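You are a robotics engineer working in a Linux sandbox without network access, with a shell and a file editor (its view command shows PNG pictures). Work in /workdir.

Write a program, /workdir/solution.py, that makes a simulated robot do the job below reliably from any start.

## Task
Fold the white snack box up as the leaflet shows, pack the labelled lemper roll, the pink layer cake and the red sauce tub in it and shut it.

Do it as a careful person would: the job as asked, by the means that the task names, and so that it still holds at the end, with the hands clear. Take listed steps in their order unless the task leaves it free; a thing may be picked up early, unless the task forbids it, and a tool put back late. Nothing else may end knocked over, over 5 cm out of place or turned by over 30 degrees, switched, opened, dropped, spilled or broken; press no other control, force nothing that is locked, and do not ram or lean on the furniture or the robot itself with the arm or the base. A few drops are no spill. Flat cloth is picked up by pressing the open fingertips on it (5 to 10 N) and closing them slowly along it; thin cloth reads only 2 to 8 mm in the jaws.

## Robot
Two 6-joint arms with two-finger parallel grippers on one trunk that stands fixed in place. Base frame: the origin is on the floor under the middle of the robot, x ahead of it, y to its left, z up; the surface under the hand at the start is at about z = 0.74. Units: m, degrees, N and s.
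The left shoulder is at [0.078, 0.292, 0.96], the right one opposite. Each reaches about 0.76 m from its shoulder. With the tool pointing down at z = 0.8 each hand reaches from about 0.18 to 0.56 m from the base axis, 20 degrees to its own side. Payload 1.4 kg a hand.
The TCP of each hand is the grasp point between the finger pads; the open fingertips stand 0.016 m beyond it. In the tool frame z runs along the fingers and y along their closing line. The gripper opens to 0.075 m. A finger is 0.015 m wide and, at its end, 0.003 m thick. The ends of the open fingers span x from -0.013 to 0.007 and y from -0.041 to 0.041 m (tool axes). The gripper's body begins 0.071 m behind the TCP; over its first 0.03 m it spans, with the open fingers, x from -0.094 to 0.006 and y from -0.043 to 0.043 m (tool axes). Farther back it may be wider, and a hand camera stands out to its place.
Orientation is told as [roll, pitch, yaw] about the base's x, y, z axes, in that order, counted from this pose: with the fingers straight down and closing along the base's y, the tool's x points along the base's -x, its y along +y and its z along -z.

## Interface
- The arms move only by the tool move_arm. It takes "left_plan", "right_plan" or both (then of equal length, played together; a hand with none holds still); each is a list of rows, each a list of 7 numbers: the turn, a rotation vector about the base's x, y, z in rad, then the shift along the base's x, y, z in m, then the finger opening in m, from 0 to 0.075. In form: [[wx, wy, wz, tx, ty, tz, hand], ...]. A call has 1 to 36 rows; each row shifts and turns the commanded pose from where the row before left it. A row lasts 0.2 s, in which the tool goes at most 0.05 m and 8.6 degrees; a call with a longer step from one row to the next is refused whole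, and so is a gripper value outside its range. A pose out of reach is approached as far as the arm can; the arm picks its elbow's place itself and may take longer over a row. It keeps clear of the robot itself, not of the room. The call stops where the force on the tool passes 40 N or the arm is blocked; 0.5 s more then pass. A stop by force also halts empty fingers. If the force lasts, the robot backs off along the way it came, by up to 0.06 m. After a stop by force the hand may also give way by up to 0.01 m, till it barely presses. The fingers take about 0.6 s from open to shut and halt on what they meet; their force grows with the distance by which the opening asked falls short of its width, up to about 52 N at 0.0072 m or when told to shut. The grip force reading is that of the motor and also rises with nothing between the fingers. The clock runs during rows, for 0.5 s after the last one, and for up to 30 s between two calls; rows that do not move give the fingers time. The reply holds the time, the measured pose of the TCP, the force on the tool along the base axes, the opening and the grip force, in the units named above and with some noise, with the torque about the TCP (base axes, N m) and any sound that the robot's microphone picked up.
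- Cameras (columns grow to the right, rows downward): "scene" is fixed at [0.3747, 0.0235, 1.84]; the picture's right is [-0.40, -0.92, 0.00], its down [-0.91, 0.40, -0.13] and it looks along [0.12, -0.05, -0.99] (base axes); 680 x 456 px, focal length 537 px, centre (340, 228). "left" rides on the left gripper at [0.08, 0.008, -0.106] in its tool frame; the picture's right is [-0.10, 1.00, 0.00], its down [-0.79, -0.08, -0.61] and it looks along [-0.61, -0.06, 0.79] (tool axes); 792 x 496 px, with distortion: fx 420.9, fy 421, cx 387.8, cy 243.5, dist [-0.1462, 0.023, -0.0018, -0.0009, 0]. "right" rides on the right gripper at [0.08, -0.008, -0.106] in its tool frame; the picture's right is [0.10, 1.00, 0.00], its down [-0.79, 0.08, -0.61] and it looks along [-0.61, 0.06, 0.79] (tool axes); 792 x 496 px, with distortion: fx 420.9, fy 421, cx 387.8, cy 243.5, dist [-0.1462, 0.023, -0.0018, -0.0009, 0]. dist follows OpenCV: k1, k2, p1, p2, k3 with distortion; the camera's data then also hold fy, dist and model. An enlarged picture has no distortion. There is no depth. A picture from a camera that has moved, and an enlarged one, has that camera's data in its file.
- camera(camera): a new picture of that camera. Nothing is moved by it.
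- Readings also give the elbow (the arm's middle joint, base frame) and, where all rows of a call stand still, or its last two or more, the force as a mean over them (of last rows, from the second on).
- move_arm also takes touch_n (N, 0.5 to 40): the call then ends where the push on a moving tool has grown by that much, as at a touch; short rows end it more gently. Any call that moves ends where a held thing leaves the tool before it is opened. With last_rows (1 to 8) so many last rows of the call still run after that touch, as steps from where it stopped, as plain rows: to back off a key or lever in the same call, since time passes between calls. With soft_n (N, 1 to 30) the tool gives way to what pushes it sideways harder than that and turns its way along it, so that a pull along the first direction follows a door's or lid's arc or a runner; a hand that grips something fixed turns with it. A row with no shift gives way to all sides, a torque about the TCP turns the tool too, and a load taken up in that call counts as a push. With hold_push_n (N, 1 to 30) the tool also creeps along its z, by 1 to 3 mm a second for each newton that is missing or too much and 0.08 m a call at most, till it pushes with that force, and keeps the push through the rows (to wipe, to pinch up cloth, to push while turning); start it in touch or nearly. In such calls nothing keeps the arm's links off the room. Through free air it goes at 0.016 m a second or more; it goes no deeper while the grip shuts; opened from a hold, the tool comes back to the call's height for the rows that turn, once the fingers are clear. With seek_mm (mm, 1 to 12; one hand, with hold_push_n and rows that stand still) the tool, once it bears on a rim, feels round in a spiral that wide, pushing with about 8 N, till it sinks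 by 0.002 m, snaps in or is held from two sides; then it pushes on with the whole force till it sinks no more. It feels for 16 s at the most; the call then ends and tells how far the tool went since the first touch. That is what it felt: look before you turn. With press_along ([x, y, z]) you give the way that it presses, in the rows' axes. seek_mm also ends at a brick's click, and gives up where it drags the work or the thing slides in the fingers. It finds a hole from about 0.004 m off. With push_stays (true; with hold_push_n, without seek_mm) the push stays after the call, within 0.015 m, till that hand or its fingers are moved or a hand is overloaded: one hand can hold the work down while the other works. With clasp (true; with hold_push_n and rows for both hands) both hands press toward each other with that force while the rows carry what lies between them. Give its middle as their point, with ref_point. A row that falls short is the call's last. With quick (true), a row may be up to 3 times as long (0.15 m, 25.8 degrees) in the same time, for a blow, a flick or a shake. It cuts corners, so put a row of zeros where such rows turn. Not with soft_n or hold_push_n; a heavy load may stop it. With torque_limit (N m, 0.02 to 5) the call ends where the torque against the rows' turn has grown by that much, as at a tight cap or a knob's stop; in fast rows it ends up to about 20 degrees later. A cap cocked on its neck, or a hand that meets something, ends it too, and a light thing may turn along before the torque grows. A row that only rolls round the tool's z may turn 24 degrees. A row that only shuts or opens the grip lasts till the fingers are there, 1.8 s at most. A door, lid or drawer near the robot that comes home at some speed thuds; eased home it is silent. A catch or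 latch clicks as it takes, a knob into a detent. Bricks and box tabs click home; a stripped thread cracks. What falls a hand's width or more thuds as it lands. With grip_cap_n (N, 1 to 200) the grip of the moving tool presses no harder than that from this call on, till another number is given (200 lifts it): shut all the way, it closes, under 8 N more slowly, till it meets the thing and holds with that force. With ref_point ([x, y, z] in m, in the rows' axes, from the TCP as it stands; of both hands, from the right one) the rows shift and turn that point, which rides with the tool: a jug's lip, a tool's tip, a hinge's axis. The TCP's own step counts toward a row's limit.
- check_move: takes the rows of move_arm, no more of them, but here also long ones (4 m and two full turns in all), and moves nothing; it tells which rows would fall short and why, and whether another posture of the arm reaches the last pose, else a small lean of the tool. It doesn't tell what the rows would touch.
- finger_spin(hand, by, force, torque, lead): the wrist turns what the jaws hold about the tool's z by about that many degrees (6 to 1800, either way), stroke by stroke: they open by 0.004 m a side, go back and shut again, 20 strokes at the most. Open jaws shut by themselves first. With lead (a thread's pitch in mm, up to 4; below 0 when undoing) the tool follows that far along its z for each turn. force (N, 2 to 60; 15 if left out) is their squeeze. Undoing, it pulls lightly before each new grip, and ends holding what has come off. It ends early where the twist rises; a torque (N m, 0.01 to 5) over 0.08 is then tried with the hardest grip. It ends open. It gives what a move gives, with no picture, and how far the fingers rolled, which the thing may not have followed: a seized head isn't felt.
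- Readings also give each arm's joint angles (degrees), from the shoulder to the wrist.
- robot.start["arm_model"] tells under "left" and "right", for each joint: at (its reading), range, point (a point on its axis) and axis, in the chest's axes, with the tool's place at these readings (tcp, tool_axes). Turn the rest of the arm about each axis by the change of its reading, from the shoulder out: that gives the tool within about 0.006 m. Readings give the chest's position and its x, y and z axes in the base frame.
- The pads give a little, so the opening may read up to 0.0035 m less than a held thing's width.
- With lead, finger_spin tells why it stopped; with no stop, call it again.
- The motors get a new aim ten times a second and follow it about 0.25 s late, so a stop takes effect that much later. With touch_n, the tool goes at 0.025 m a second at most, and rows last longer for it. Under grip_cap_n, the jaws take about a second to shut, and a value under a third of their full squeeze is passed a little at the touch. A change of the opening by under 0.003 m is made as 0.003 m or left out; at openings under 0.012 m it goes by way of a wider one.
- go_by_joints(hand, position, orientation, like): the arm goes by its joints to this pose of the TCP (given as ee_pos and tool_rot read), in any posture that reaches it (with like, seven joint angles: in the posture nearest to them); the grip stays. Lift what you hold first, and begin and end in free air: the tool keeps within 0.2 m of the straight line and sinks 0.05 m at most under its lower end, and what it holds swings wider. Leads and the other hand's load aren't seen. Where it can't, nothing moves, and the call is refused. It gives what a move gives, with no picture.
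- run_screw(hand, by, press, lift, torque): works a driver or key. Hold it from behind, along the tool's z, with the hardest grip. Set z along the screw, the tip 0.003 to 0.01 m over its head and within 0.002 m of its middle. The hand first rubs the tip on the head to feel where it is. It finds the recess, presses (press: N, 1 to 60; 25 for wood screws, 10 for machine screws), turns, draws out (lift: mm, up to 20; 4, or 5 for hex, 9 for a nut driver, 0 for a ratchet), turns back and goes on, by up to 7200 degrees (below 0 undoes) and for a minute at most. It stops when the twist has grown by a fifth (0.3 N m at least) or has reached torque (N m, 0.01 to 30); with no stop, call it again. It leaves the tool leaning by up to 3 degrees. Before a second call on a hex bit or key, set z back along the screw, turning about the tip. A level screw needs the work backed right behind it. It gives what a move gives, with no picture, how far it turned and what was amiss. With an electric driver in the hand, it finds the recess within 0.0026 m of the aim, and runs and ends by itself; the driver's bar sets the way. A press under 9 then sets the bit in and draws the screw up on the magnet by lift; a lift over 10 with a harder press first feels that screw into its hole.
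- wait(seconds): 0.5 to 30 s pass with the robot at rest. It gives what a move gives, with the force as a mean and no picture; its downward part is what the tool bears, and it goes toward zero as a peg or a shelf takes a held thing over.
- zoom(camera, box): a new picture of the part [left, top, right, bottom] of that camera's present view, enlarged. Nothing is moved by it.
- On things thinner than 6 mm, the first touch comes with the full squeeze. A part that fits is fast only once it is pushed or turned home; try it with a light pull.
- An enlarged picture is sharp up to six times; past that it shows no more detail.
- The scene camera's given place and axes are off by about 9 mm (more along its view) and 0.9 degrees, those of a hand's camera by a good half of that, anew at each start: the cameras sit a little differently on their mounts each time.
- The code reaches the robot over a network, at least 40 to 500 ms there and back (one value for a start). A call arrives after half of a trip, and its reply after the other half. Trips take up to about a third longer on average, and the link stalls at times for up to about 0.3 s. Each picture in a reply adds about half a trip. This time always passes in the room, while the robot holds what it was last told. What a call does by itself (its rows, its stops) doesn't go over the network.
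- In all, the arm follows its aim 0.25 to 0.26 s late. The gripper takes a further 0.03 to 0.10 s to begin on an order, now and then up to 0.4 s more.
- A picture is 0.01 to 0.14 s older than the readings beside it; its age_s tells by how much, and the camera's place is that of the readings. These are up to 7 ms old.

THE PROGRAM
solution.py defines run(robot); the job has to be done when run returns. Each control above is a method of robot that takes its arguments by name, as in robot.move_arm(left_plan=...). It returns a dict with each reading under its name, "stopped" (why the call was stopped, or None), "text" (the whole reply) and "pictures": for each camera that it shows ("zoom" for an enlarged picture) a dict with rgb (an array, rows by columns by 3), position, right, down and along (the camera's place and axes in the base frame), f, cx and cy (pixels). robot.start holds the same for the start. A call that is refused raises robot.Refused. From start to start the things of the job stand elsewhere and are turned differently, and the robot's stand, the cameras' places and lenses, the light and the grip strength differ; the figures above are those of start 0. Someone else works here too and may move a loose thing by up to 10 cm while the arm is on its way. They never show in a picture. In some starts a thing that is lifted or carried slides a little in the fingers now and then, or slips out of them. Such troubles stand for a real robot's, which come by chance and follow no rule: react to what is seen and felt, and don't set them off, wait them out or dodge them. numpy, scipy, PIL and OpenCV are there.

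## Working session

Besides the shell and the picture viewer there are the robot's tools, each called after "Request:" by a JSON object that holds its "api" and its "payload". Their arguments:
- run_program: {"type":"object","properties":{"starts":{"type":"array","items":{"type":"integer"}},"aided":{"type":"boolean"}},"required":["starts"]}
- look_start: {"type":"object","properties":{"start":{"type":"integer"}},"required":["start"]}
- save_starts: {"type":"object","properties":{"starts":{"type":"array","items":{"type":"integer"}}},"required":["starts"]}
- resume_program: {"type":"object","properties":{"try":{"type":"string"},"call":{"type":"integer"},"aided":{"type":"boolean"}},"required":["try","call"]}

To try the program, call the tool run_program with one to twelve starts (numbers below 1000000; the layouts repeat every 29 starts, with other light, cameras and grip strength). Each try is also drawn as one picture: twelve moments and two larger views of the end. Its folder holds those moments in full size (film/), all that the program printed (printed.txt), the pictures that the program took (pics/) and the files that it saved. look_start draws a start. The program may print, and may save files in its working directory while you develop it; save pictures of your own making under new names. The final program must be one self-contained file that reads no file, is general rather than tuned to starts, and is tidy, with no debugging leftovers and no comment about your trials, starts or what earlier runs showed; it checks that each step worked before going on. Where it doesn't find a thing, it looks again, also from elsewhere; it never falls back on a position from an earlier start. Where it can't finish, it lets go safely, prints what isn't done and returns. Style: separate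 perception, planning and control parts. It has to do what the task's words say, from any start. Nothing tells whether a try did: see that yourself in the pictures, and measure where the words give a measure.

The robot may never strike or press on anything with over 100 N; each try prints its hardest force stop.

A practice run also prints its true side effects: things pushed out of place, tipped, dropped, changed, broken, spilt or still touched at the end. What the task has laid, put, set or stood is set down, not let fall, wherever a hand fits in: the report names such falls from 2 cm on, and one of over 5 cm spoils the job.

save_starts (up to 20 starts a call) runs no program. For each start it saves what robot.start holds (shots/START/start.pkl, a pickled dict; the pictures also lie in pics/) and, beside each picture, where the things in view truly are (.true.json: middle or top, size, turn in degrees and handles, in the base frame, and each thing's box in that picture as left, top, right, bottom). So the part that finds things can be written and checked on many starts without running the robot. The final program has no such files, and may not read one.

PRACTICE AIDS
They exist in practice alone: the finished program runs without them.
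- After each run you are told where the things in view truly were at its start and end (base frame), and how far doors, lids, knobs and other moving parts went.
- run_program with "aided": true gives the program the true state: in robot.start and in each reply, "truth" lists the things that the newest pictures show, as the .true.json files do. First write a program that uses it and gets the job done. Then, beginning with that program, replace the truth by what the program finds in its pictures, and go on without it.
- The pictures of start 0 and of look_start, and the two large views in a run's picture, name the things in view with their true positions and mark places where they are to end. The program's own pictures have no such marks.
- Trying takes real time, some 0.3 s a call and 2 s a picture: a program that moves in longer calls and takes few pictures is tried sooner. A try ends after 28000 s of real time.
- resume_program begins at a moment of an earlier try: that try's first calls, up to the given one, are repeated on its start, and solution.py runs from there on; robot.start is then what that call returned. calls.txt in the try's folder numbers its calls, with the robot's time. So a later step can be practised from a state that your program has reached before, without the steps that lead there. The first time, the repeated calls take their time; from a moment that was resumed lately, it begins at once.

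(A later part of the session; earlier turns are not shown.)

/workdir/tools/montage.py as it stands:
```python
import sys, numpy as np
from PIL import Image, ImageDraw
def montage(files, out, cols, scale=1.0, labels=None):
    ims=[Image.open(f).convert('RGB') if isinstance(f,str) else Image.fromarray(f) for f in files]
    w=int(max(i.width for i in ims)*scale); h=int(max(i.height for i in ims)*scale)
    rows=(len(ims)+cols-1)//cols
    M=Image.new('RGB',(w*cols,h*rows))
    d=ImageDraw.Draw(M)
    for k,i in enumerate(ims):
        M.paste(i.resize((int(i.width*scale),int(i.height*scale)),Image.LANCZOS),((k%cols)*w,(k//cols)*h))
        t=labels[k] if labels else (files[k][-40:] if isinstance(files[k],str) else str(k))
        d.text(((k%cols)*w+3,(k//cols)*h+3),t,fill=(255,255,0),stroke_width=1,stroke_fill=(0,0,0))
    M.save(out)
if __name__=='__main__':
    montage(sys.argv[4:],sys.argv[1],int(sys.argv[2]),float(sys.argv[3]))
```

```bash
cd /workdir && cp solution.py dev/solution155.py && rm -rf /tmp/src155 && cp -r src /tmp/src155 && ls runs | sed 's/.*start//' | sort -n | uniq | awk '$1>=500' | tr '\n' ' '
```

```text
(no output)
```

Request:
{"api": "run_program", "payload": {"starts": [580,581,582,583,584,585,586,587,588,589,590,591]}}

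```text
start 580: the program ran to its end; ended at 794 s after 345 calls; force stops 1, the hardest at 40 N; side effects: none; picture: runs/155_start580/film.png
truly, at the start (base frame, m): white snack box middle [0.48, 0.056, 0.741], turned 171.0 degrees; labelled lemper roll middle [0.337, 0.284, 0.757], turned -145.0 degrees; white snack box inside top [0.48, 0.052, 0.743], turned 171.0 degrees; pink layer cake middle [0.568, 0.292, 0.751], turned -109.0 degrees; red sauce tub middle [0.408, -0.314, 0.753], turned 42.0 degrees; white snack box right back ear middle [0.345, -0.016, 0.741], turned to 0.0 degrees (shut 90.0, open 0.0); white snack box right lid wing middle [0.342, -0.112, 0.741], turned to 0.0 degrees (shut 90.0, open 0.0); white snack box right inner wall middle [0.281, 0.087, 0.741], turned to 0.0 degrees (shut 90.0, open 0.0); white snack box right wall top middle [0.316, 0.082, 0.741], turned to 0.0 degrees (shut 90.0, open 0.0); white snack box right outer wall middle [0.351, 0.076, 0.741], turned to -0.0 degrees (shut 90.0, open 0.0); white snack box right front ear middle [0.374, 0.167, 0.741], turned to -0.0 degrees (shut 90.0, open 0.0); white snack box back wall middle [0.466, -0.037, 0.741], turned to -0.0 degrees (shut 90.0, open 0.0); white snack box lid middle [0.452, -0.128, 0.741], turned to -0.0 degrees (shut 90.0, open 0.0); white snack box front wall middle [0.495, 0.149, 0.741], turned to 0.0 degrees (shut 90.0, open 0.0); white snack box tuck flap middle [0.438, -0.216, 0.741], turned to -0.0 degrees (shut 90.0, open 0.0); white snack box left lid wing middle [0.562, -0.146, 0.741], turned to 0.0 degrees (shut 90.0, open 0.0)
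truly, at the end (base frame, m): white snack box middle [0.421, -0.001, 0.741], turned -90.0 degrees; white snack box left wall top middle [0.42, 0.094, 0.807], turned to 87.7 degrees (shut 90.0, open 0.0); white snack box left front ear middle [0.386, 0.094, 0.773], turned to 89.5 degrees (shut 90.0, open 0.0); white snack box right wall top middle [0.421, -0.096, 0.807], turned to 88.0 degrees (shut 90.0, open 0.0); white snack box left outer wall middle [0.42, 0.097, 0.774], turned to 89.6 degrees (shut 90.0, open 0.0); white snack box right front ear middle [0.386, -0.097, 0.773], turned to 89.5 degrees (shut 90.0, open 0.0); white snack box left inner wall middle [0.42, 0.09, 0.775], turned to 91.6 degrees (shut 90.0, open 0.0); white snack box left lid wing middle [0.421, 0.084, 0.78], turned to 93.8 degrees (shut 90.0, open 0.0); white snack box right outer wall middle [0.421, -0.1, 0.774], turned to 89.6 degrees (shut 90.0, open 0.0); white snack box right inner wall middle [0.421, -0.093, 0.775], turned to 91.3 degrees (shut 90.0, open 0.0); white snack box right lid wing middle [0.421, -0.087, 0.78], turned to 92.5 degrees (shut 90.0, open 0.0); white snack box front wall middle [0.359, -0.002, 0.774], turned to 89.2 degrees (shut 90.0, open 0.0); white snack box tuck flap middle [0.362, -0.002, 0.773], turned to 88.6 degrees (shut 90.0, open 0.0); white snack box lid middle [0.421, -0.001, 0.804], turned to 91.0 degrees (shut 90.0, open 0.0)
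truly, parts that move: white snack box right back ear turns from 90 (shut) to 0 (open) degrees: 0 at the start, -1 to 115.1 on the way, 89.5 at the end; white snack box right lid wing turns from 90 (shut) to 0 (open) degrees: 0 at the start, 0 to 172 on the way, 92.5 at the end; white snack box right inner wall turns from 90 (shut) to 0 (open) degrees: 0 at the start, -0.1 to 121.8 on the way, 91.3 at the end; white snack box right wall top turns from 90 (shut) to 0 (open) degrees: 0 at the start, -0.1 to 90.8 on the way, 88 at the end; white snack box right outer wall turns from 90 (shut) to 0 (open) degrees: -0 at the start, -0 to 90.4 on the way, 89.6 at the end; white snack box right front ear turns from 90 (shut) to 0 (open) degrees: -0 at the start, -0 to 91.1 on the way, 89.5 at the end; white snack box back wall turns from 90 (shut) to 0 (open) degrees: -0 at the start, -0 to 138.8 on the way, 91.2 at the end; white snack box lid turns from 90 (shut) to 0 (open) degrees: -0 at the start, -4.3 to 91.1 on the way, 91 at the end
The box is folded, packed and shut.

start 581: the program ran to its end; ended at 783 s after 356 calls; force stops 1, the hardest at 40 N; side effects: none; picture: runs/155_start581/film.png
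truly, at the start (base frame, m): white snack box middle [0.511, -0.169, 0.741], turned -15.0 degrees; labelled lemper roll middle [0.362, 0.315, 0.757], turned 37.0 degrees; white snack box inside top [0.512, -0.165, 0.743], turned -15.0 degrees; pink layer cake middle [0.5, 0.241, 0.751], turned 10.0 degrees; red sauce tub middle [0.418, -0.35, 0.753], turned 137.0 degrees; white snack box left lid wing middle [0.452, 0.04, 0.741], turned to 0.0 degrees (shut 90.0, open 0.0); white snack box left back ear middle [0.417, -0.048, 0.741], turned to 0.0 degrees (shut 90.0, open 0.0); white snack box left inner wall middle [0.316, -0.117, 0.741], turned to 0.0 degrees (shut 90.0, open 0.0); white snack box left wall top middle [0.35, -0.126, 0.741], turned to 0.0 degrees (shut 90.0, open 0.0); white snack box left outer wall middle [0.384, -0.135, 0.741], turned to 0.0 degrees (shut 90.0, open 0.0); white snack box left front ear middle [0.369, -0.227, 0.741], turned to -0.0 degrees (shut 90.0, open 0.0); white snack box lid middle [0.559, 0.011, 0.741], turned to -0.0 degrees (shut 90.0, open 0.0); white snack box tuck flap middle [0.582, 0.097, 0.741], turned to -0.0 degrees (shut 90.0, open 0.0); white snack box back wall middle [0.535, -0.078, 0.741], turned to -0.0 degrees (shut 90.0, open 0.0); white snack box front wall middle [0.487, -0.26, 0.741], turned to 0.0 degrees (shut 90.0, open 0.0); white snack box right lid wing middle [0.667, -0.017, 0.741], turned to 0.0 degrees (shut 90.0, open 0.0)
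truly, at the end (base frame, m): white snack box middle [0.418, -0.006, 0.741], turned -89.0 degrees; white snack box left wall top middle [0.417, 0.089, 0.807], turned to 87.2 degrees (shut 90.0, open 0.0); white snack box left front ear middle [0.382, 0.088, 0.773], turned to 89.5 degrees (shut 90.0, open 0.0); white snack box right front ear middle [0.385, -0.102, 0.773], turned to 89.5 degrees (shut 90.0, open 0.0); white snack box right wall top middle [0.42, -0.102, 0.807], turned to 88.5 degrees (shut 90.0, open 0.0); white snack box left outer wall middle [0.417, 0.092, 0.774], turned to 89.6 degrees (shut 90.0, open 0.0); white snack box left inner wall middle [0.417, 0.085, 0.775], turned to 92.2 degrees (shut 90.0, open 0.0); white snack box left lid wing middle [0.417, 0.08, 0.78], turned to 91.1 degrees (shut 90.0, open 0.0); white snack box right outer wall middle [0.42, -0.105, 0.774], turned to 89.6 degrees (shut 90.0, open 0.0); white snack box right inner wall middle [0.42, -0.098, 0.775], turned to 90.9 degrees (shut 90.0, open 0.0); white snack box right lid wing middle [0.42, -0.092, 0.78], turned to 92.7 degrees (shut 90.0, open 0.0); white snack box front wall middle [0.356, -0.007, 0.774], turned to 89.2 degrees (shut 90.0, open 0.0); white snack box tuck flap middle [0.359, -0.007, 0.773], turned to 88.6 degrees (shut 90.0, open 0.0); white snack box lid middle [0.418, -0.006, 0.804], turned to 91.1 degrees (shut 90.0, open 0.0)
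truly, parts that move: white snack box left lid wing turns from 90 (shut) to 0 (open) degrees: 0 at the start, 0 to 172 on the way, 91.1 at the end; white snack box left back ear turns from 90 (shut) to 0 (open) degrees: 0 at the start, 0 to 116.9 on the way, 89.6 at the end; white snack box left inner wall turns from 90 (shut) to 0 (open) degrees: 0 at the start, 0 to 117.4 on the way, 92.2 at the end; white snack box left wall top turns from 90 (shut) to 0 (open) degrees: 0 at the start, 0 to 90.3 on the way, 87.2 at the end; white snack box left outer wall turns from 90 (shut) to 0 (open) degrees: 0 at the start, 0 to 90.4 on the way, 89.6 at the end; white snack box left front ear turns from 90 (shut) to 0 (open) degrees: -0 at the start, -0 to 91.4 on the way, 89.5 at the end; white snack box lid turns from 90 (shut) to 0 (open) degrees: -0 at the start, -3.7 to 91.1 on the way, 91.1 at the end; white snack box tuck flap turns from 90 (shut) to 0 (open) degrees: -0 at the start, -0 to 133 on the way, 88.6 at the end
The box is folded, packed and shut.

start 582: the program ran to its end; ended at 772 s after 369 calls; force stops 0; side effects: none; picture: runs/155_start582/film.png
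truly, at the start (base frame, m): white snack box middle [0.414, -0.182, 0.741], turned -107.0 degrees; labelled lemper roll middle [0.627, 0.177, 0.757], turned -125.0 degrees; white snack box inside top [0.417, -0.183, 0.743], turned -107.0 degrees; pink layer cake middle [0.351, 0.27, 0.751], turned 28.0 degrees; red sauce tub middle [0.54, -0.434, 0.753], turned -152.0 degrees; white snack box front wall middle [0.324, -0.155, 0.741], turned to 0.0 degrees (shut 90.0, open 0.0); white snack box left front ear middle [0.36, -0.038, 0.741], turned to -0.0 degrees (shut 90.0, open 0.0); white snack box right front ear middle [0.29, -0.273, 0.741], turned to -0.0 degrees (shut 90.0, open 0.0); white snack box right outer wall middle [0.376, -0.308, 0.741], turned to 0.0 degrees (shut 90.0, open 0.0); white snack box left inner wall middle [0.471, 0.012, 0.741], turned to 0.0 degrees (shut 90.0, open 0.0); white snack box left wall top middle [0.461, -0.022, 0.741], turned to 0.0 degrees (shut 90.0, open 0.0); white snack box right wall top middle [0.366, -0.342, 0.741], turned to 0.0 degrees (shut 90.0, open 0.0); white snack box left outer wall middle [0.451, -0.057, 0.741], turned to 0.0 degrees (shut 90.0, open 0.0); white snack box right inner wall middle [0.356, -0.376, 0.741], turned to 0.0 degrees (shut 90.0, open 0.0); white snack box back wall middle [0.504, -0.209, 0.741], turned to -0.0 degrees (shut 90.0, open 0.0); white snack box right back ear middle [0.467, -0.326, 0.741], turned to 0.0 degrees (shut 90.0, open 0.0)
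truly, at the end (base frame, m): white snack box middle [0.438, 0.001, 0.741], turned -88.0 degrees; white snack box left wall top middle [0.434, 0.096, 0.807], turned to 87.9 degrees (shut 90.0, open 0.0); white snack box left front ear middle [0.4, 0.095, 0.773], turned to 89.5 degrees (shut 90.0, open 0.0); white snack box right front ear middle [0.408, -0.096, 0.773], turned to 89.5 degrees (shut 90.0, open 0.0); white snack box right wall top middle [0.442, -0.094, 0.807], turned to 87.9 degrees (shut 90.0, open 0.0); white snack box left outer wall middle [0.434, 0.099, 0.774], turned to 89.6 degrees (shut 90.0, open 0.0); white snack box left inner wall middle [0.434, 0.092, 0.775], turned to 91.5 degrees (shut 90.0, open 0.0); white snack box left lid wing middle [0.435, 0.087, 0.78], turned to 92.4 degrees (shut 90.0, open 0.0); white snack box right outer wall middle [0.442, -0.098, 0.774], turned to 89.6 degrees (shut 90.0, open 0.0); white snack box right inner wall middle [0.442, -0.09, 0.775], turned to 91.5 degrees (shut 90.0, open 0.0); white snack box right lid wing middle [0.442, -0.085, 0.78], turned to 91.9 degrees (shut 90.0, open 0.0); white snack box front wall middle [0.376, -0.002, 0.774], turned to 89.2 degrees (shut 90.0, open 0.0); white snack box tuck flap middle [0.379, -0.002, 0.773], turned to 88.6 degrees (shut 90.0, open 0.0)
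truly, parts that move: white snack box front wall turns from 90 (shut) to 0 (open) degrees: 0 at the start, -3.9 to 117.5 on the way, 89.2 at the end; white snack box left front ear turns from 90 (shut) to 0 (open) degrees: -0 at the start, -0 to 91.6 on the way, 89.5 at the end; white snack box right front ear turns from 90 (shut) to 0 (open) degrees: -0 at the start, -0 to 91.3 on the way, 89.5 at the end; white snack box right outer wall turns from 90 (shut) to 0 (open) degrees: 0 at the start, 0 to 90.4 on the way, 89.6 at the end; white snack box left inner wall turns from 90 (shut) to 0 (open) degrees: 0 at the start, 0 to 109.9 on the way, 91.5 at the end; white snack box left wall top turns from 90 (shut) to 0 (open) degrees: 0 at the start, 0 to 90.7 on the way, 87.9 at the end; white snack box right wall top turns from 90 (shut) to 0 (open) degrees: 0 at the start, 0 to 90.6 on the way, 87.9 at the end; white snack box left outer wall turns from 90 (shut) to 0 (open) degrees: 0 at the start, -1.9 to 90.1 on the way, 89.6 at the end
Trying again: stopped in row 7 (right hand): the held thing left the tool; the commanded pose is now the measured one.
The box is folded, packed and shut.

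start 583: the program ran to its end; ended at 701 s after 364 calls; force stops 0; side effects: none; picture: runs/155_start583/film.png
truly, at the start (base frame, m): white snack box middle [0.321, -0.121, 0.741], turned -111.0 degrees; labelled lemper roll middle [0.46, 0.319, 0.757], turned -119.0 degrees; white snack box inside top [0.325, -0.122, 0.743], turned -111.0 degrees; pink layer cake middle [0.229, 0.192, 0.751], turned -141.0 degrees; red sauce tub middle [0.331, -0.39, 0.753], turned 122.0 degrees; white snack box left front ear middle [0.28, 0.027, 0.741], turned to -0.0 degrees (shut 90.0, open 0.0); white snack box right outer wall middle [0.273, -0.243, 0.741], turned to 0.0 degrees (shut 90.0, open 0.0); white snack box left wall top middle [0.382, 0.034, 0.741], turned to 0.0 degrees (shut 90.0, open 0.0); white snack box left outer wall middle [0.369, 0.001, 0.741], turned to 0.0 degrees (shut 90.0, open 0.0); white snack box front wall middle [0.234, -0.087, 0.741], turned to 0.0 degrees (shut 90.0, open 0.0); white snack box back wall middle [0.409, -0.155, 0.741], turned to -0.0 degrees (shut 90.0, open 0.0); white snack box left inner wall middle [0.395, 0.067, 0.741], turned to 0.0 degrees (shut 90.0, open 0.0); white snack box right front ear middle [0.19, -0.201, 0.741], turned to -0.0 degrees (shut 90.0, open 0.0); white snack box right wall top middle [0.26, -0.276, 0.741], turned to 0.0 degrees (shut 90.0, open 0.0); white snack box right back ear middle [0.363, -0.269, 0.741], turned to 0.0 degrees (shut 90.0, open 0.0); white snack box right inner wall middle [0.247, -0.309, 0.741], turned to 0.0 degrees (shut 90.0, open 0.0)
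truly, at the end (base frame, m): white snack box middle [0.439, 0.009, 0.741], turned -87.0 degrees; white snack box left wall top middle [0.433, 0.104, 0.807], turned to 87.9 degrees (shut 90.0, open 0.0); white snack box left front ear middle [0.399, 0.102, 0.773], turned to 89.5 degrees (shut 90.0, open 0.0); white snack box right wall top middle [0.444, -0.086, 0.807], turned to 87.2 degrees (shut 90.0, open 0.0); white snack box left outer wall middle [0.433, 0.107, 0.774], turned to 89.6 degrees (shut 90.0, open 0.0); white snack box right outer wall middle [0.444, -0.089, 0.774], turned to 89.6 degrees (shut 90.0, open 0.0); white snack box left inner wall middle [0.433, 0.1, 0.775], turned to 91.5 degrees (shut 90.0, open 0.0); white snack box left lid wing middle [0.434, 0.095, 0.78], turned to 91.4 degrees (shut 90.0, open 0.0); white snack box right inner wall middle [0.444, -0.082, 0.775], turned to 92.1 degrees (shut 90.0, open 0.0); white snack box right lid wing middle [0.444, -0.077, 0.78], turned to 91.5 degrees (shut 90.0, open 0.0); white snack box front wall middle [0.377, 0.005, 0.774], turned to 89.2 degrees (shut 90.0, open 0.0); white snack box tuck flap middle [0.38, 0.005, 0.773], turned to 88.6 degrees (shut 90.0, open 0.0)
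truly, parts that move: white snack box left front ear turns from 90 (shut) to 0 (open) degrees: -0 at the start, -0 to 91.3 on the way, 89.5 at the end; white snack box right outer wall turns from 90 (shut) to 0 (open) degrees: 0 at the start, -1.8 to 90.4 on the way, 89.6 at the end; white snack box left wall top turns from 90 (shut) to 0 (open) degrees: 0 at the start, 0 to 90.1 on the way, 87.9 at the end; white snack box left outer wall turns from 90 (shut) to 0 (open) degrees: 0 at the start, -1.8 to 90 on the way, 89.6 at the end; white snack box front wall turns from 90 (shut) to 0 (open) degrees: 0 at the start, -5 to 117.5 on the way, 89.2 at the end; white snack box back wall turns from 90 (shut) to 0 (open) degrees: -0 at the start, -0 to 139.1 on the way, 91.2 at the end; white snack box left inner wall turns from 90 (shut) to 0 (open) degrees: 0 at the start, 0 to 110.1 on the way, 91.5 at the end; white snack box right front ear turns from 90 (shut) to 0 (open) degrees: -0 at the start, -0 to 91.3 on the way, 89.5 at the end
The box is folded, packed and shut.

start 584: the program ran to its end; ended at 700 s after 363 calls; force stops 0; side effects: none; picture: runs/155_start584/film.png
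truly, at the start (base frame, m): white snack box middle [0.437, -0.146, 0.741], turned -152.0 degrees; labelled lemper roll middle [0.506, 0.13, 0.757], turned 96.0 degrees; white snack box inside top [0.439, -0.149, 0.743], turned -152.0 degrees; pink layer cake middle [0.65, 0.2, 0.751], turned -111.0 degrees; red sauce tub middle [0.35, -0.476, 0.753], turned -108.0 degrees; white snack box right outer wall middle [0.321, -0.207, 0.741], turned to 0.0 degrees (shut 90.0, open 0.0); white snack box right wall top middle [0.29, -0.223, 0.741], turned to 0.0 degrees (shut 90.0, open 0.0); white snack box right back ear middle [0.372, -0.285, 0.741], turned to 0.0 degrees (shut 90.0, open 0.0); white snack box right inner wall middle [0.259, -0.24, 0.741], turned to 0.0 degrees (shut 90.0, open 0.0); white snack box right front ear middle [0.286, -0.121, 0.741], turned to -0.0 degrees (shut 90.0, open 0.0); white snack box back wall middle [0.481, -0.229, 0.741], turned to -0.0 degrees (shut 90.0, open 0.0); white snack box front wall middle [0.394, -0.063, 0.741], turned to 0.0 degrees (shut 90.0, open 0.0); white snack box right lid wing middle [0.426, -0.363, 0.741], turned to 0.0 degrees (shut 90.0, open 0.0); white snack box lid middle [0.524, -0.311, 0.741], turned to -0.0 degrees (shut 90.0, open 0.0); white snack box left outer wall middle [0.553, -0.085, 0.741], turned to 0.0 degrees (shut 90.0, open 0.0); white snack box left back ear middle [0.589, -0.171, 0.741], turned to 0.0 degrees (shut 90.0, open 0.0)
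truly, at the end (base frame, m): white snack box middle [0.416, 0.015, 0.741], turned -87.0 degrees; white snack box left wall top middle [0.411, 0.11, 0.807], turned to 89.3 degrees (shut 90.0, open 0.0); white snack box left outer wall middle [0.411, 0.114, 0.774], turned to 89.6 degrees (shut 90.0, open 0.0); white snack box right wall top middle [0.421, -0.08, 0.807], turned to 88.6 degrees (shut 90.0, open 0.0); white snack box right front ear middle [0.387, -0.082, 0.773], turned to 89.5 degrees (shut 90.0, open 0.0); white snack box left inner wall middle [0.411, 0.106, 0.775], turned to 90.1 degrees (shut 90.0, open 0.0); white snack box left lid wing middle [0.412, 0.102, 0.78], turned to 90.0 degrees (shut 90.0, open 0.0); white snack box right outer wall middle [0.421, -0.083, 0.774], turned to 89.6 degrees (shut 90.0, open 0.0); white snack box right inner wall middle [0.421, -0.076, 0.775], turned to 90.7 degrees (shut 90.0, open 0.0); white snack box right lid wing middle [0.421, -0.072, 0.78], turned to 90.2 degrees (shut 90.0, open 0.0); white snack box front wall middle [0.354, 0.012, 0.774], turned to 89.3 degrees (shut 90.0, open 0.0); white snack box tuck flap middle [0.357, 0.012, 0.773], turned to 88.6 degrees (shut 90.0, open 0.0); white snack box lid middle [0.416, 0.015, 0.804], turned to 91.0 degrees (shut 90.0, open 0.0)
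truly, parts that move: white snack box right outer wall turns from 90 (shut) to 0 (open) degrees: 0 at the start, 0 to 90.3 on the way, 89.6 at the end; white snack box right wall top turns from 90 (shut) to 0 (open) degrees: 0 at the start, 0 to 90.7 on the way, 88.6 at the end; white snack box right back ear turns from 90 (shut) to 0 (open) degrees: 0 at the start, 0 to 119.4 on the way, 89.5 at the end; white snack box right inner wall turns from 90 (shut) to 0 (open) degrees: 0 at the start, 0 to 115.3 on the way, 90.7 at the end; white snack box right front ear turns from 90 (shut) to 0 (open) degrees: -0 at the start, -0 to 91.6 on the way, 89.5 at the end; white snack box back wall turns from 90 (shut) to 0 (open) degrees: -0 at the start, -0 to 138.9 on the way, 91.1 at the end; white snack box front wall turns from 90 (shut) to 0 (open) degrees: 0 at the start, -4 to 116.9 on the way, 89.3 at the end; white snack box right lid wing turns from 90 (shut) to 0 (open) degrees: 0 at the start, 0 to 172 on the way, 90.2 at the end
Trying again: the layer cake is not where it was.
The box is folded, packed and shut.

start 585: the program ran to its end; ended at 683 s after 358 calls; force stops 0; side effects: none; picture: runs/155_start585/film.png
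truly, at the start (base frame, m): white snack box middle [0.445, -0.192, 0.741], turned -10.0 degrees; labelled lemper roll middle [0.243, 0.081, 0.757], turned -167.0 degrees; white snack box inside top [0.446, -0.188, 0.743], turned -10.0 degrees; pink layer cake middle [0.246, 0.201, 0.751], turned -155.0 degrees; red sauce tub middle [0.401, -0.572, 0.753], turned 132.0 degrees; white snack box left front ear middle [0.308, -0.262, 0.741], turned to -0.0 degrees (shut 90.0, open 0.0); white snack box left back ear middle [0.341, -0.079, 0.741], turned to 0.0 degrees (shut 90.0, open 0.0); white snack box left lid wing middle [0.369, 0.012, 0.741], turned to 0.0 degrees (shut 90.0, open 0.0); white snack box left outer wall middle [0.316, -0.169, 0.741], turned to 0.0 degrees (shut 90.0, open 0.0); white snack box left wall top middle [0.281, -0.163, 0.741], turned to 0.0 degrees (shut 90.0, open 0.0); white snack box left inner wall middle [0.246, -0.156, 0.741], turned to 0.0 degrees (shut 90.0, open 0.0); white snack box front wall middle [0.429, -0.284, 0.741], turned to 0.0 degrees (shut 90.0, open 0.0); white snack box lid middle [0.478, -0.008, 0.741], turned to -0.0 degrees (shut 90.0, open 0.0); white snack box back wall middle [0.462, -0.099, 0.741], turned to -0.0 degrees (shut 90.0, open 0.0); white snack box tuck flap middle [0.494, 0.079, 0.741], turned to -0.0 degrees (shut 90.0, open 0.0); white snack box right front ear middle [0.549, -0.305, 0.741], turned to -0.0 degrees (shut 90.0, open 0.0)
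truly, at the end (base frame, m): white snack box middle [0.428, 0.004, 0.741], turned -87.0 degrees; white snack box left wall top middle [0.422, 0.099, 0.807], turned to 87.8 degrees (shut 90.0, open 0.0); white snack box right wall top middle [0.433, -0.091, 0.807], turned to 89.4 degrees (shut 90.0, open 0.0); white snack box left outer wall middle [0.422, 0.103, 0.774], turned to 89.6 degrees (shut 90.0, open 0.0); white snack box left inner wall middle [0.423, 0.096, 0.775], turned to 91.6 degrees (shut 90.0, open 0.0); white snack box left lid wing middle [0.423, 0.091, 0.78], turned to 89.8 degrees (shut 90.0, open 0.0); white snack box right outer wall middle [0.433, -0.094, 0.774], turned to 89.6 degrees (shut 90.0, open 0.0); white snack box right inner wall middle [0.433, -0.087, 0.775], turned to 90.0 degrees (shut 90.0, open 0.0); white snack box right lid wing middle [0.433, -0.082, 0.78], turned to 91.6 degrees (shut 90.0, open 0.0); white snack box front wall middle [0.366, 0.001, 0.774], turned to 89.2 degrees (shut 90.0, open 0.0); white snack box tuck flap middle [0.369, 0.001, 0.773], turned to 88.6 degrees (shut 90.0, open 0.0)
truly, parts that move: white snack box left front ear turns from 90 (shut) to 0 (open) degrees: -0 at the start, -0 to 91.4 on the way, 89.5 at the end; white snack box left back ear turns from 90 (shut) to 0 (open) degrees: 0 at the start, 0 to 117 on the way, 89.6 at the end; white snack box left lid wing turns from 90 (shut) to 0 (open) degrees: 0 at the start, 0 to 172 on the way, 89.8 at the end; white snack box left outer wall turns from 90 (shut) to 0 (open) degrees: 0 at the start, -1.7 to 90.4 on the way, 89.6 at the end; white snack box left wall top turns from 90 (shut) to 0 (open) degrees: 0 at the start, 0 to 90.5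 on the way, 87.8 at the end; white snack box left inner wall turns from 90 (shut) to 0 (open) degrees: 0 at the start, 0 to 120.9 on the way, 91.6 at the end; white snack box front wall turns from 90 (shut) to 0 (open) degrees: 0 at the start, -3.7 to 117.5 on the way, 89.2 at the end; white snack box lid turns from 90 (shut) to 0 (open) degrees: -0 at the start, -4.5 to 91.1 on the way, 91 at the end
The box is folded, packed and shut.

start 586: the program ran to its end; ended at 761 s after 377 calls; force stops 0; side effects: none; picture: runs/155_start586/film.png
truly, at the start (base frame, m): white snack box middle [0.442, -0.213, 0.741], turned 22.0 degrees; labelled lemper roll middle [0.406, 0.289, 0.757], turned -80.0 degrees; white snack box inside top [0.44, -0.209, 0.743], turned 22.0 degrees; pink layer cake middle [0.533, 0.129, 0.751], turned -86.0 degrees; red sauce tub middle [0.543, -0.484, 0.753], turned 79.0 degrees; white snack box tuck flap middle [0.338, 0.042, 0.741], turned to -0.0 degrees (shut 90.0, open 0.0); white snack box left outer wall middle [0.32, -0.262, 0.741], turned to -0.0 degrees (shut 90.0, open 0.0); white snack box left wall top middle [0.287, -0.276, 0.741], turned to -0.0 degrees (shut 90.0, open 0.0); white snack box left back ear middle [0.293, -0.173, 0.741], turned to 0.0 degrees (shut 90.0, open 0.0); white snack box left inner wall middle [0.255, -0.289, 0.741], turned to -0.0 degrees (shut 90.0, open 0.0); white snack box lid middle [0.372, -0.04, 0.741], turned to -0.0 degrees (shut 90.0, open 0.0); white snack box left lid wing middle [0.268, -0.081, 0.741], turned to 0.0 degrees (shut 90.0, open 0.0); white snack box left front ear middle [0.363, -0.345, 0.741], turned to -0.0 degrees (shut 90.0, open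 0.0); white snack box back wall middle [0.406, -0.125, 0.741], turned to -0.0 degrees (shut 90.0, open 0.0); white snack box front wall middle [0.477, -0.3, 0.741], turned to 0.0 degrees (shut 90.0, open 0.0); white snack box right lid wing middle [0.474, 0.003, 0.741], turned to 0.0 degrees (shut 90.0, open 0.0)
truly, at the end (base frame, m): white snack box middle [0.44, -0.005, 0.741], turned -90.0 degrees; white snack box left wall top middle [0.439, 0.09, 0.807], turned to 86.9 degrees (shut 90.0, open 0.0); white snack box left outer wall middle [0.439, 0.093, 0.774], turned to 89.6 degrees (shut 90.0, open 0.0); white snack box left inner wall middle [0.439, 0.086, 0.775], turned to 92.4 degrees (shut 90.0, open 0.0); white snack box left lid wing middle [0.44, 0.08, 0.78], turned to 92.7 degrees (shut 90.0, open 0.0); white snack box right wall top middle [0.441, -0.101, 0.807], turned to 88.3 degrees (shut 90.0, open 0.0); white snack box right lid wing middle [0.441, -0.091, 0.78], turned to 94.1 degrees (shut 90.0, open 0.0); white snack box right outer wall middle [0.441, -0.104, 0.774], turned to 89.6 degrees (shut 90.0, open 0.0); white snack box right inner wall middle [0.441, -0.097, 0.775], turned to 91.1 degrees (shut 90.0, open 0.0); white snack box front wall middle [0.378, -0.006, 0.774], turned to 89.2 degrees (shut 90.0, open 0.0); white snack box tuck flap middle [0.381, -0.006, 0.773], turned to 88.6 degrees (shut 90.0, open 0.0); white snack box lid middle [0.44, -0.005, 0.804], turned to 91.0 degrees (shut 90.0, open 0.0)
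truly, parts that move: white snack box tuck flap turns from 90 (shut) to 0 (open) degrees: -0 at the start, -0 to 133.2 on the way, 88.6 at the end; white snack box left outer wall turns from 90 (shut) to 0 (open) degrees: -0 at the start, -0 to 90.3 on the way, 89.6 at the end; white snack box left wall top turns from 90 (shut) to 0 (open) degrees: -0 at the start, -0 to 88.9 on the way, 86.9 at the end; white snack box left back ear turns from 90 (shut) to 0 (open) degrees: 0 at the start, 0 to 120.8 on the way, 89.6 at the end; white snack box left inner wall turns from 90 (shut) to 0 (open) degrees: -0 at the start, -0 to 111 on the way, 92.4 at the end; white snack box lid turns from 90 (shut) to 0 (open) degrees: -0 at the start, -4.6 to 91 on the way, 91 at the end; white snack box left lid wing turns from 90 (shut) to 0 (open) degrees: 0 at the start, 0 to 172 on the way, 92.7 at the end; white snack box left front ear turns from 90 (shut) to 0 (open) degrees: -0 at the start, -0 to 91.2 on the way, 89.5 at the end
The box is folded, packed and shut.

start 587: the program ran to its end; ended at 747 s after 345 calls; force stops 0; side effects: none; picture: runs/155_start587/film.png
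truly, at the start (base frame, m): white snack box middle [0.406, -0.023, 0.741], turned -108.0 degrees; labelled lemper roll middle [0.441, 0.279, 0.757], turned 91.0 degrees; white snack box inside top [0.41, -0.024, 0.743], turned -108.0 degrees; pink layer cake middle [0.597, 0.166, 0.751], turned 163.0 degrees; red sauce tub middle [0.382, -0.372, 0.753], turned 173.0 degrees; white snack box left front ear middle [0.355, 0.122, 0.741], turned to -0.0 degrees (shut 90.0, open 0.0); white snack box front wall middle [0.317, 0.005, 0.741], turned to 0.0 degrees (shut 90.0, open 0.0); white snack box left outer wall middle [0.446, 0.102, 0.741], turned to 0.0 degrees (shut 90.0, open 0.0); white snack box left wall top middle [0.457, 0.136, 0.741], turned to 0.0 degrees (shut 90.0, open 0.0); white snack box right front ear middle [0.281, -0.112, 0.741], turned to -0.0 degrees (shut 90.0, open 0.0); white snack box right wall top middle [0.356, -0.182, 0.741], turned to 0.0 degrees (shut 90.0, open 0.0); white snack box right outer wall middle [0.367, -0.148, 0.741], turned to 0.0 degrees (shut 90.0, open 0.0); white snack box left inner wall middle [0.467, 0.17, 0.741], turned to 0.0 degrees (shut 90.0, open 0.0); white snack box right inner wall middle [0.345, -0.216, 0.741], turned to 0.0 degrees (shut 90.0, open 0.0); white snack box right back ear middle [0.458, -0.168, 0.741], turned to 0.0 degrees (shut 90.0, open 0.0); white snack box left back ear middle [0.532, 0.066, 0.741], turned to 0.0 degrees (shut 90.0, open 0.0)
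truly, at the end (base frame, m): white snack box middle [0.434, 0.003, 0.741], turned -88.0 degrees; white snack box left wall top middle [0.43, 0.098, 0.807], turned to 87.5 degrees (shut 90.0, open 0.0); white snack box right wall top middle [0.437, -0.092, 0.807], turned to 87.5 degrees (shut 90.0, open 0.0); white snack box right front ear middle [0.402, -0.093, 0.773], turned to 89.5 degrees (shut 90.0, open 0.0); white snack box left outer wall middle [0.43, 0.102, 0.774], turned to 89.6 degrees (shut 90.0, open 0.0); white snack box left inner wall middle [0.431, 0.095, 0.775], turned to 91.8 degrees (shut 90.0, open 0.0); white snack box right outer wall middle [0.437, -0.095, 0.774], turned to 89.6 degrees (shut 90.0, open 0.0); white snack box left lid wing middle [0.431, 0.089, 0.78], turned to 92.4 degrees (shut 90.0, open 0.0); white snack box right inner wall middle [0.437, -0.088, 0.775], turned to 91.8 degrees (shut 90.0, open 0.0); white snack box right lid wing middle [0.437, -0.082, 0.78], turned to 93.0 degrees (shut 90.0, open 0.0); white snack box front wall middle [0.372, 0.001, 0.774], turned to 89.2 degrees (shut 90.0, open 0.0); white snack box tuck flap middle [0.375, 0.001, 0.773], turned to 88.6 degrees (shut 90.0, open 0.0); white snack box lid middle [0.434, 0.003, 0.804], turned to 91.0 degrees (shut 90.0, open 0.0)
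truly, parts that move: white snack box left front ear turns from 90 (shut) to 0 (open) degrees: -0 at the start, -0 to 91.1 on the way, 89.5 at the end; white snack box front wall turns from 90 (shut) to 0 (open) degrees: 0 at the start, -3.4 to 116.9 on the way, 89.2 at the end; white snack box left outer wall turns from 90 (shut) to 0 (open) degrees: 0 at the start, -2 to 90.4 on the way, 89.6 at the end; white snack box left wall top turns from 90 (shut) to 0 (open) degrees: 0 at the start, 0 to 90.5 on the way, 87.5 at the end; white snack box right front ear turns from 90 (shut) to 0 (open) degrees: -0 at the start, -0 to 91.5 on the way, 89.5 at the end; white snack box right wall top turns from 90 (shut) to 0 (open) degrees: 0 at the start, 0 to 90.6 on the way, 87.5 at the end; white snack box right outer wall turns from 90 (shut) to 0 (open) degrees: 0 at the start, 0 to 90.4 on the way, 89.6 at the end; white snack box left inner wall turns from 90 (shut) to 0 (open) degrees: 0 at the start, 0 to 109.9 on the way, 91.8 at the end
The box is folded, packed and shut.

start 588: the program ran to its end; ended at 862 s after 361 calls; force stops 0; side effects: none; picture: runs/155_start588/film.png
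truly, at the start (base frame, m): white snack box middle [0.346, -0.155, 0.741], turned -89.0 degrees; labelled lemper roll middle [0.389, 0.161, 0.757], turned 149.0 degrees; white snack box inside top [0.35, -0.155, 0.743], turned -89.0 degrees; pink layer cake middle [0.448, 0.078, 0.751], turned -124.0 degrees; red sauce tub middle [0.282, -0.449, 0.753], turned -166.0 degrees; white snack box right outer wall middle [0.349, -0.286, 0.741], turned to 0.0 degrees (shut 90.0, open 0.0); white snack box right wall top middle [0.35, -0.322, 0.741], turned to 0.0 degrees (shut 90.0, open 0.0); white snack box left front ear middle [0.251, -0.035, 0.741], turned to -0.0 degrees (shut 90.0, open 0.0); white snack box left inner wall middle [0.342, 0.047, 0.741], turned to 0.0 degrees (shut 90.0, open 0.0); white snack box left wall top middle [0.343, 0.012, 0.741], turned to 0.0 degrees (shut 90.0, open 0.0); white snack box right inner wall middle [0.35, -0.357, 0.741], turned to 0.0 degrees (shut 90.0, open 0.0); white snack box right back ear middle [0.441, -0.276, 0.741], turned to 0.0 degrees (shut 90.0, open 0.0); white snack box left outer wall middle [0.344, -0.024, 0.741], turned to 0.0 degrees (shut 90.0, open 0.0); white snack box right front ear middle [0.256, -0.279, 0.741], turned to -0.0 degrees (shut 90.0, open 0.0); white snack box back wall middle [0.44, -0.153, 0.741], turned to -0.0 degrees (shut 90.0, open 0.0); white snack box front wall middle [0.253, -0.157, 0.741], turned to 0.0 degrees (shut 90.0, open 0.0)
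truly, at the end (base frame, m): white snack box middle [0.43, 0.005, 0.741], turned -85.0 degrees; white snack box left wall top middle [0.421, 0.1, 0.807], turned to 88.0 degrees (shut 90.0, open 0.0); white snack box left outer wall middle [0.421, 0.103, 0.774], turned to 89.6 degrees (shut 90.0, open 0.0); white snack box right front ear middle [0.404, -0.092, 0.773], turned to 89.5 degrees (shut 90.0, open 0.0); white snack box right wall top middle [0.439, -0.089, 0.807], turned to 88.6 degrees (shut 90.0, open 0.0); white snack box left inner wall middle [0.422, 0.096, 0.775], turned to 91.4 degrees (shut 90.0, open 0.0); white snack box left lid wing middle [0.423, 0.091, 0.78], turned to 91.6 degrees (shut 90.0, open 0.0); white snack box right outer wall middle [0.439, -0.093, 0.774], turned to 89.6 degrees (shut 90.0, open 0.0); white snack box right inner wall middle [0.438, -0.086, 0.775], turned to 90.8 degrees (shut 90.0, open 0.0); white snack box right lid wing middle [0.438, -0.081, 0.78], turned to 91.2 degrees (shut 90.0, open 0.0); white snack box front wall middle [0.368, 0.0, 0.774], turned to 89.2 degrees (shut 90.0, open 0.0); white snack box tuck flap middle [0.371, 0.0, 0.773], turned to 88.6 degrees (shut 90.0, open 0.0); white snack box lid middle [0.43, 0.005, 0.804], turned to 91.1 degrees (shut 90.0, open 0.0)
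truly, parts that move: white snack box right outer wall turns from 90 (shut) to 0 (open) degrees: 0 at the start, -2.1 to 90.1 on the way, 89.6 at the end; white snack box right wall top turns from 90 (shut) to 0 (open) degrees: 0 at the start, 0 to 91.2 on the way, 88.6 at the end; white snack box left front ear turns from 90 (shut) to 0 (open) degrees: -0 at the start, -0 to 91.5 on the way, 89.5 at the end; white snack box left inner wall turns from 90 (shut) to 0 (open) degrees: 0 at the start, 0 to 120.6 on the way, 91.4 at the end; white snack box left wall top turns from 90 (shut) to 0 (open) degrees: 0 at the start, 0 to 90.5 on the way, 88 at the end; white snack box right inner wall turns from 90 (shut) to 0 (open) degrees: 0 at the start, 0 to 110.1 on the way, 90.8 at the end; white snack box right back ear turns from 90 (shut) to 0 (open) degrees: 0 at the start, -2.3 to 106.9 on the way, 89.6 at the end; white snack box left outer wall turns from 90 (shut) to 0 (open) degrees: 0 at the start, 0 to 90.4 on the way, 89.6 at the end
The box is folded, packed and shut.

start 589: the program ran to its end; ended at 789 s after 369 calls; force stops 1, the hardest at 40 N; side effects: none; picture: runs/155_start589/film.png
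truly, at the start (base frame, m): white snack box middle [0.399, -0.205, 0.741], turned -91.0 degrees; labelled lemper roll middle [0.585, 0.109, 0.757], turned 100.0 degrees; white snack box inside top [0.403, -0.205, 0.743], turned -91.0 degrees; pink layer cake middle [0.334, 0.12, 0.751], turned -63.0 degrees; red sauce tub middle [0.531, -0.428, 0.753], turned -48.0 degrees; white snack box left front ear middle [0.308, -0.081, 0.741], turned to -0.0 degrees (shut 90.0, open 0.0); white snack box right front ear middle [0.304, -0.326, 0.741], turned to -0.0 degrees (shut 90.0, open 0.0); white snack box left inner wall middle [0.402, -0.003, 0.741], turned to 0.0 degrees (shut 90.0, open 0.0); white snack box right outer wall middle [0.397, -0.336, 0.741], turned to 0.0 degrees (shut 90.0, open 0.0); white snack box right wall top middle [0.396, -0.372, 0.741], turned to 0.0 degrees (shut 90.0, open 0.0); white snack box right inner wall middle [0.396, -0.407, 0.741], turned to 0.0 degrees (shut 90.0, open 0.0); white snack box left wall top middle [0.402, -0.038, 0.741], turned to 0.0 degrees (shut 90.0, open 0.0); white snack box left outer wall middle [0.401, -0.074, 0.741], turned to 0.0 degrees (shut 90.0, open 0.0); white snack box front wall middle [0.305, -0.204, 0.741], turned to 0.0 degrees (shut 90.0, open 0.0); white snack box right back ear middle [0.49, -0.329, 0.741], turned to 0.0 degrees (shut 90.0, open 0.0); white snack box back wall middle [0.493, -0.207, 0.741], turned to -0.0 degrees (shut 90.0, open 0.0)
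truly, at the end (base frame, m): white snack box middle [0.413, -0.004, 0.741], turned -87.0 degrees; white snack box left wall top middle [0.408, 0.091, 0.807], turned to 86.5 degrees (shut 90.0, open 0.0); white snack box left front ear middle [0.373, 0.089, 0.773], turned to 89.5 degrees (shut 90.0, open 0.0); white snack box left outer wall middle [0.407, 0.094, 0.774], turned to 89.6 degrees (shut 90.0, open 0.0); white snack box right front ear middle [0.384, -0.101, 0.773], turned to 89.5 degrees (shut 90.0, open 0.0); white snack box right wall top middle [0.418, -0.099, 0.807], turned to 88.1 degrees (shut 90.0, open 0.0); white snack box left inner wall middle [0.408, 0.087, 0.775], turned to 92.8 degrees (shut 90.0, open 0.0); white snack box left lid wing middle [0.409, 0.083, 0.78], turned to 90.8 degrees (shut 90.0, open 0.0); white snack box right outer wall middle [0.418, -0.102, 0.774], turned to 89.6 degrees (shut 90.0, open 0.0); white snack box right inner wall middle [0.418, -0.095, 0.775], turned to 91.2 degrees (shut 90.0, open 0.0); white snack box right lid wing middle [0.418, -0.09, 0.78], turned to 91.7 degrees (shut 90.0, open 0.0); white snack box front wall middle [0.351, -0.007, 0.774], turned to 89.3 degrees (shut 90.0, open 0.0); white snack box tuck flap middle [0.354, -0.007, 0.773], turned to 88.6 degrees (shut 90.0, open 0.0); white snack box lid middle [0.413, -0.004, 0.804], turned to 91.1 degrees (shut 90.0, open 0.0)
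truly, parts that move: white snack box left front ear turns from 90 (shut) to 0 (open) degrees: -0 at the start, -0 to 91.2 on the way, 89.5 at the end; white snack box right front ear turns from 90 (shut) to 0 (open) degrees: -0 at the start, -0 to 91 on the way, 89.5 at the end; white snack box left inner wall turns from 90 (shut) to 0 (open) degrees: 0 at the start, 0 to 110.3 on the way, 92.8 at the end; white snack box right outer wall turns from 90 (shut) to 0 (open) degrees: 0 at the start, -0.4 to 90.4 on the way, 89.6 at the end; white snack box right wall top turns from 90 (shut) to 0 (open) degrees: 0 at the start, 0 to 90.6 on the way, 88.1 at the end; white snack box right inner wall turns from 90 (shut) to 0 (open) degrees: 0 at the start, 0 to 115 on the way, 91.2 at the end; white snack box left wall top turns from 90 (shut) to 0 (open) degrees: 0 at the start, 0 to 89.6 on the way, 86.5 at the end; white snack box left outer wall turns from 90 (shut) to 0 (open) degrees: 0 at the start, -1.8 to 90.1 on the way, 89.6 at the end
The box is folded, packed and shut.

start 590: the program ran to its end; ended at 791 s after 364 calls; force stops 0; side effects: none; picture: runs/155_start590/film.png
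truly, at the start (base frame, m): white snack box middle [0.456, 0.024, 0.741], turned 123.0 degrees; labelled lemper roll middle [0.246, 0.284, 0.757], turned 25.0 degrees; white snack box inside top [0.453, 0.021, 0.743], turned 123.0 degrees; pink layer cake middle [0.537, 0.333, 0.751], turned 115.0 degrees; red sauce tub middle [0.28, -0.287, 0.753], turned 53.0 degrees; white snack box lid middle [0.299, -0.077, 0.741], turned to -0.0 degrees (shut 90.0, open 0.0); white snack box back wall middle [0.377, -0.027, 0.741], turned to -0.0 degrees (shut 90.0, open 0.0); white snack box left lid wing middle [0.359, -0.171, 0.741], turned to 0.0 degrees (shut 90.0, open 0.0); white snack box right inner wall middle [0.347, 0.194, 0.741], turned to 0.0 degrees (shut 90.0, open 0.0); white snack box tuck flap middle [0.225, -0.125, 0.741], turned to -0.0 degrees (shut 90.0, open 0.0); white snack box right wall top middle [0.366, 0.164, 0.741], turned to 0.0 degrees (shut 90.0, open 0.0); white snack box left back ear middle [0.444, -0.13, 0.741], turned to 0.0 degrees (shut 90.0, open 0.0); white snack box right lid wing middle [0.239, 0.016, 0.741], turned to 0.0 degrees (shut 90.0, open 0.0); white snack box right front ear middle [0.468, 0.177, 0.741], turned to -0.0 degrees (shut 90.0, open 0.0); white snack box right outer wall middle [0.386, 0.134, 0.741], turned to 0.0 degrees (shut 90.0, open 0.0); white snack box right back ear middle [0.312, 0.077, 0.741], turned to 0.0 degrees (shut 90.0, open 0.0)
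truly, at the end (base frame, m): white snack box middle [0.422, 0.009, 0.741], turned -87.0 degrees; white snack box right wall top middle [0.427, -0.086, 0.807], turned to 88.0 degrees (shut 90.0, open 0.0); white snack box right front ear middle [0.393, -0.088, 0.773], turned to 89.5 degrees (shut 90.0, open 0.0); white snack box left wall top middle [0.416, 0.104, 0.806], turned to 90.9 degrees (shut 90.0, open 0.0); white snack box right outer wall middle [0.427, -0.089, 0.774], turned to 89.6 degrees (shut 90.0, open 0.0); white snack box left front ear middle [0.381, 0.102, 0.773], turned to 89.5 degrees (shut 90.0, open 0.0); white snack box right inner wall middle [0.427, -0.082, 0.775], turned to 91.4 degrees (shut 90.0, open 0.0); white snack box right lid wing middle [0.427, -0.077, 0.78], turned to 91.8 degrees (shut 90.0, open 0.0); white snack box left outer wall middle [0.416, 0.107, 0.774], turned to 89.6 degrees (shut 90.0, open 0.0); white snack box left inner wall middle [0.416, 0.1, 0.774], turned to 88.4 degrees (shut 90.0, open 0.0); white snack box left lid wing middle [0.417, 0.095, 0.78], turned to 91.2 degrees (shut 90.0, open 0.0); white snack box front wall middle [0.36, 0.005, 0.774], turned to 89.2 degrees (shut 90.0, open 0.0); white snack box tuck flap middle [0.363, 0.006, 0.773], turned to 88.6 degrees (shut 90.0, open 0.0); white snack box lid middle [0.422, 0.009, 0.804], turned to 91.0 degrees (shut 90.0, open 0.0)
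truly, parts that move: white snack box lid turns from 90 (shut) to 0 (open) degrees: -0 at the start, -4.2 to 91 on the way, 91 at the end; white snack box back wall turns from 90 (shut) to 0 (open) degrees: -0 at the start, -0 to 139.1 on the way, 91.2 at the end; white snack box left lid wing turns from 90 (shut) to 0 (open) degrees: 0 at the start, 0 to 172 on the way, 91.2 at the end; white snack box right inner wall turns from 90 (shut) to 0 (open) degrees: 0 at the start, 0 to 120.2 on the way, 91.4 at the end; white snack box tuck flap turns from 90 (shut) to 0 (open) degrees: -0 at the start, -0 to 135 on the way, 88.6 at the end; white snack box right wall top turns from 90 (shut) to 0 (open) degrees: 0 at the start, 0 to 90.3 on the way, 88 at the end; white snack box left back ear turns from 90 (shut) to 0 (open) degrees: 0 at the start, -3 to 90 on the way, 89.6 at the end; white snack box right lid wing turns from 90 (shut) to 0 (open) degrees: 0 at the start, 0 to 172 on the way, 91.8 at the end
The box is folded, packed and shut.

start 591: the program ran to its end; ended at 701 s after 367 calls; force stops 0; side effects: none; picture: runs/155_start591/film.png
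truly, at the start (base frame, m): white snack box middle [0.472, -0.197, 0.741], turned -94.0 degrees; labelled lemper roll middle [0.706, 0.162, 0.757], turned 50.0 degrees; white snack box inside top [0.476, -0.197, 0.743], turned -94.0 degrees; pink layer cake middle [0.44, 0.25, 0.751], turned 176.0 degrees; red sauce tub middle [0.369, -0.499, 0.753], turned -14.0 degrees; white snack box front wall middle [0.379, -0.19, 0.741], turned to 0.0 degrees (shut 90.0, open 0.0); white snack box right front ear middle [0.371, -0.312, 0.741], turned to -0.0 degrees (shut 90.0, open 0.0); white snack box left front ear middle [0.389, -0.068, 0.741], turned to -0.0 degrees (shut 90.0, open 0.0); white snack box right outer wall middle [0.462, -0.327, 0.741], turned to 0.0 degrees (shut 90.0, open 0.0); white snack box right wall top middle [0.46, -0.363, 0.741], turned to 0.0 degrees (shut 90.0, open 0.0); white snack box right inner wall middle [0.457, -0.398, 0.741], turned to 0.0 degrees (shut 90.0, open 0.0); white snack box left outer wall middle [0.482, -0.066, 0.741], turned to 0.0 degrees (shut 90.0, open 0.0); white snack box left inner wall middle [0.487, 0.005, 0.741], turned to 0.0 degrees (shut 90.0, open 0.0); white snack box left wall top middle [0.485, -0.03, 0.741], turned to 0.0 degrees (shut 90.0, open 0.0); white snack box back wall middle [0.566, -0.204, 0.741], turned to -0.0 degrees (shut 90.0, open 0.0); white snack box right back ear middle [0.555, -0.326, 0.741], turned to 0.0 degrees (shut 90.0, open 0.0)
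truly, at the end (base frame, m): white snack box middle [0.437, 0.009, 0.741], turned -87.0 degrees; white snack box left wall top middle [0.432, 0.104, 0.807], turned to 88.0 degrees (shut 90.0, open 0.0); white snack box right wall top middle [0.441, -0.086, 0.807], turned to 87.7 degrees (shut 90.0, open 0.0); white snack box left outer wall middle [0.432, 0.108, 0.774], turned to 89.6 degrees (shut 90.0, open 0.0); white snack box right outer wall middle [0.442, -0.089, 0.774], turned to 89.6 degrees (shut 90.0, open 0.0); white snack box left inner wall middle [0.432, 0.101, 0.775], turned to 91.3 degrees (shut 90.0, open 0.0); white snack box left lid wing middle [0.433, 0.096, 0.78], turned to 91.1 degrees (shut 90.0, open 0.0); white snack box right inner wall middle [0.441, -0.082, 0.775], turned to 91.7 degrees (shut 90.0, open 0.0); white snack box right lid wing middle [0.441, -0.077, 0.78], turned to 91.2 degrees (shut 90.0, open 0.0); white snack box front wall middle [0.375, 0.006, 0.774], turned to 89.2 degrees (shut 90.0, open 0.0); white snack box tuck flap middle [0.378, 0.006, 0.773], turned to 88.6 degrees (shut 90.0, open 0.0)
truly, parts that move: white snack box front wall turns from 90 (shut) to 0 (open) degrees: 0 at the start, -3.2 to 117 on the way, 89.2 at the end; white snack box right front ear turns from 90 (shut) to 0 (open) degrees: -0 at the start, -0 to 91.3 on the way, 89.5 at the end; white snack box left front ear turns from 90 (shut) to 0 (open) degrees: -0 at the start, -0 to 91.2 on the way, 89.5 at the end; white snack box right outer wall turns from 90 (shut) to 0 (open) degrees: 0 at the start, 0 to 90.3 on the way, 89.6 at the end; white snack box right wall top turns from 90 (shut) to 0 (open) degrees: 0 at the start, -0.1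 to 90.1 on the way, 87.7 at the end; white snack box right inner wall turns from 90 (shut) to 0 (open) degrees: 0 at the start, 0 to 117.3 on the way, 91.7 at the end; white snack box left outer wall turns from 90 (shut) to 0 (open) degrees: 0 at the start, -2.1 to 90.1 on the way, 89.6 at the end; white snack box left inner wall turns from 90 (shut) to 0 (open) degrees: 0 at the start, 0 to 111.6 on the way, 91.3 at the end
The box is folded, packed and shut.
```

```bash
cd /workdir && cat tools/ends.py; rm -f view/a.png; python3 tools/ends.py 155; for s in 580 581 589; do grep -n -i "stop" runs/155_start$s/calls.txt | head -3; done; tail -3 runs/155_start580/calls.txt
```

```text
"""ends.py RUN: for each try the close-up of the packed open box and of the shut box"""
import sys,glob
sys.path.insert(0,'/workdir/tools')
from montage import montage
fs,ls=[],[]
for d in sorted(glob.glob('/workdir/runs/%s_start*'%sys.argv[1])):
    z=sorted(glob.glob(d+'/pics/*_zoom.png'))
    fs+=[z[int(sys.argv[2]) if len(sys.argv)>2 else -7],z[-1]]; ls+=[d.split('start')[1]+' packed',d.split('start')[1]+' end']
montage(fs,'/workdir/view/a.png',6,0.36,ls)
343 789.0 s move_arm
344 789.4 s camera
345 793.5 s move_arm
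```

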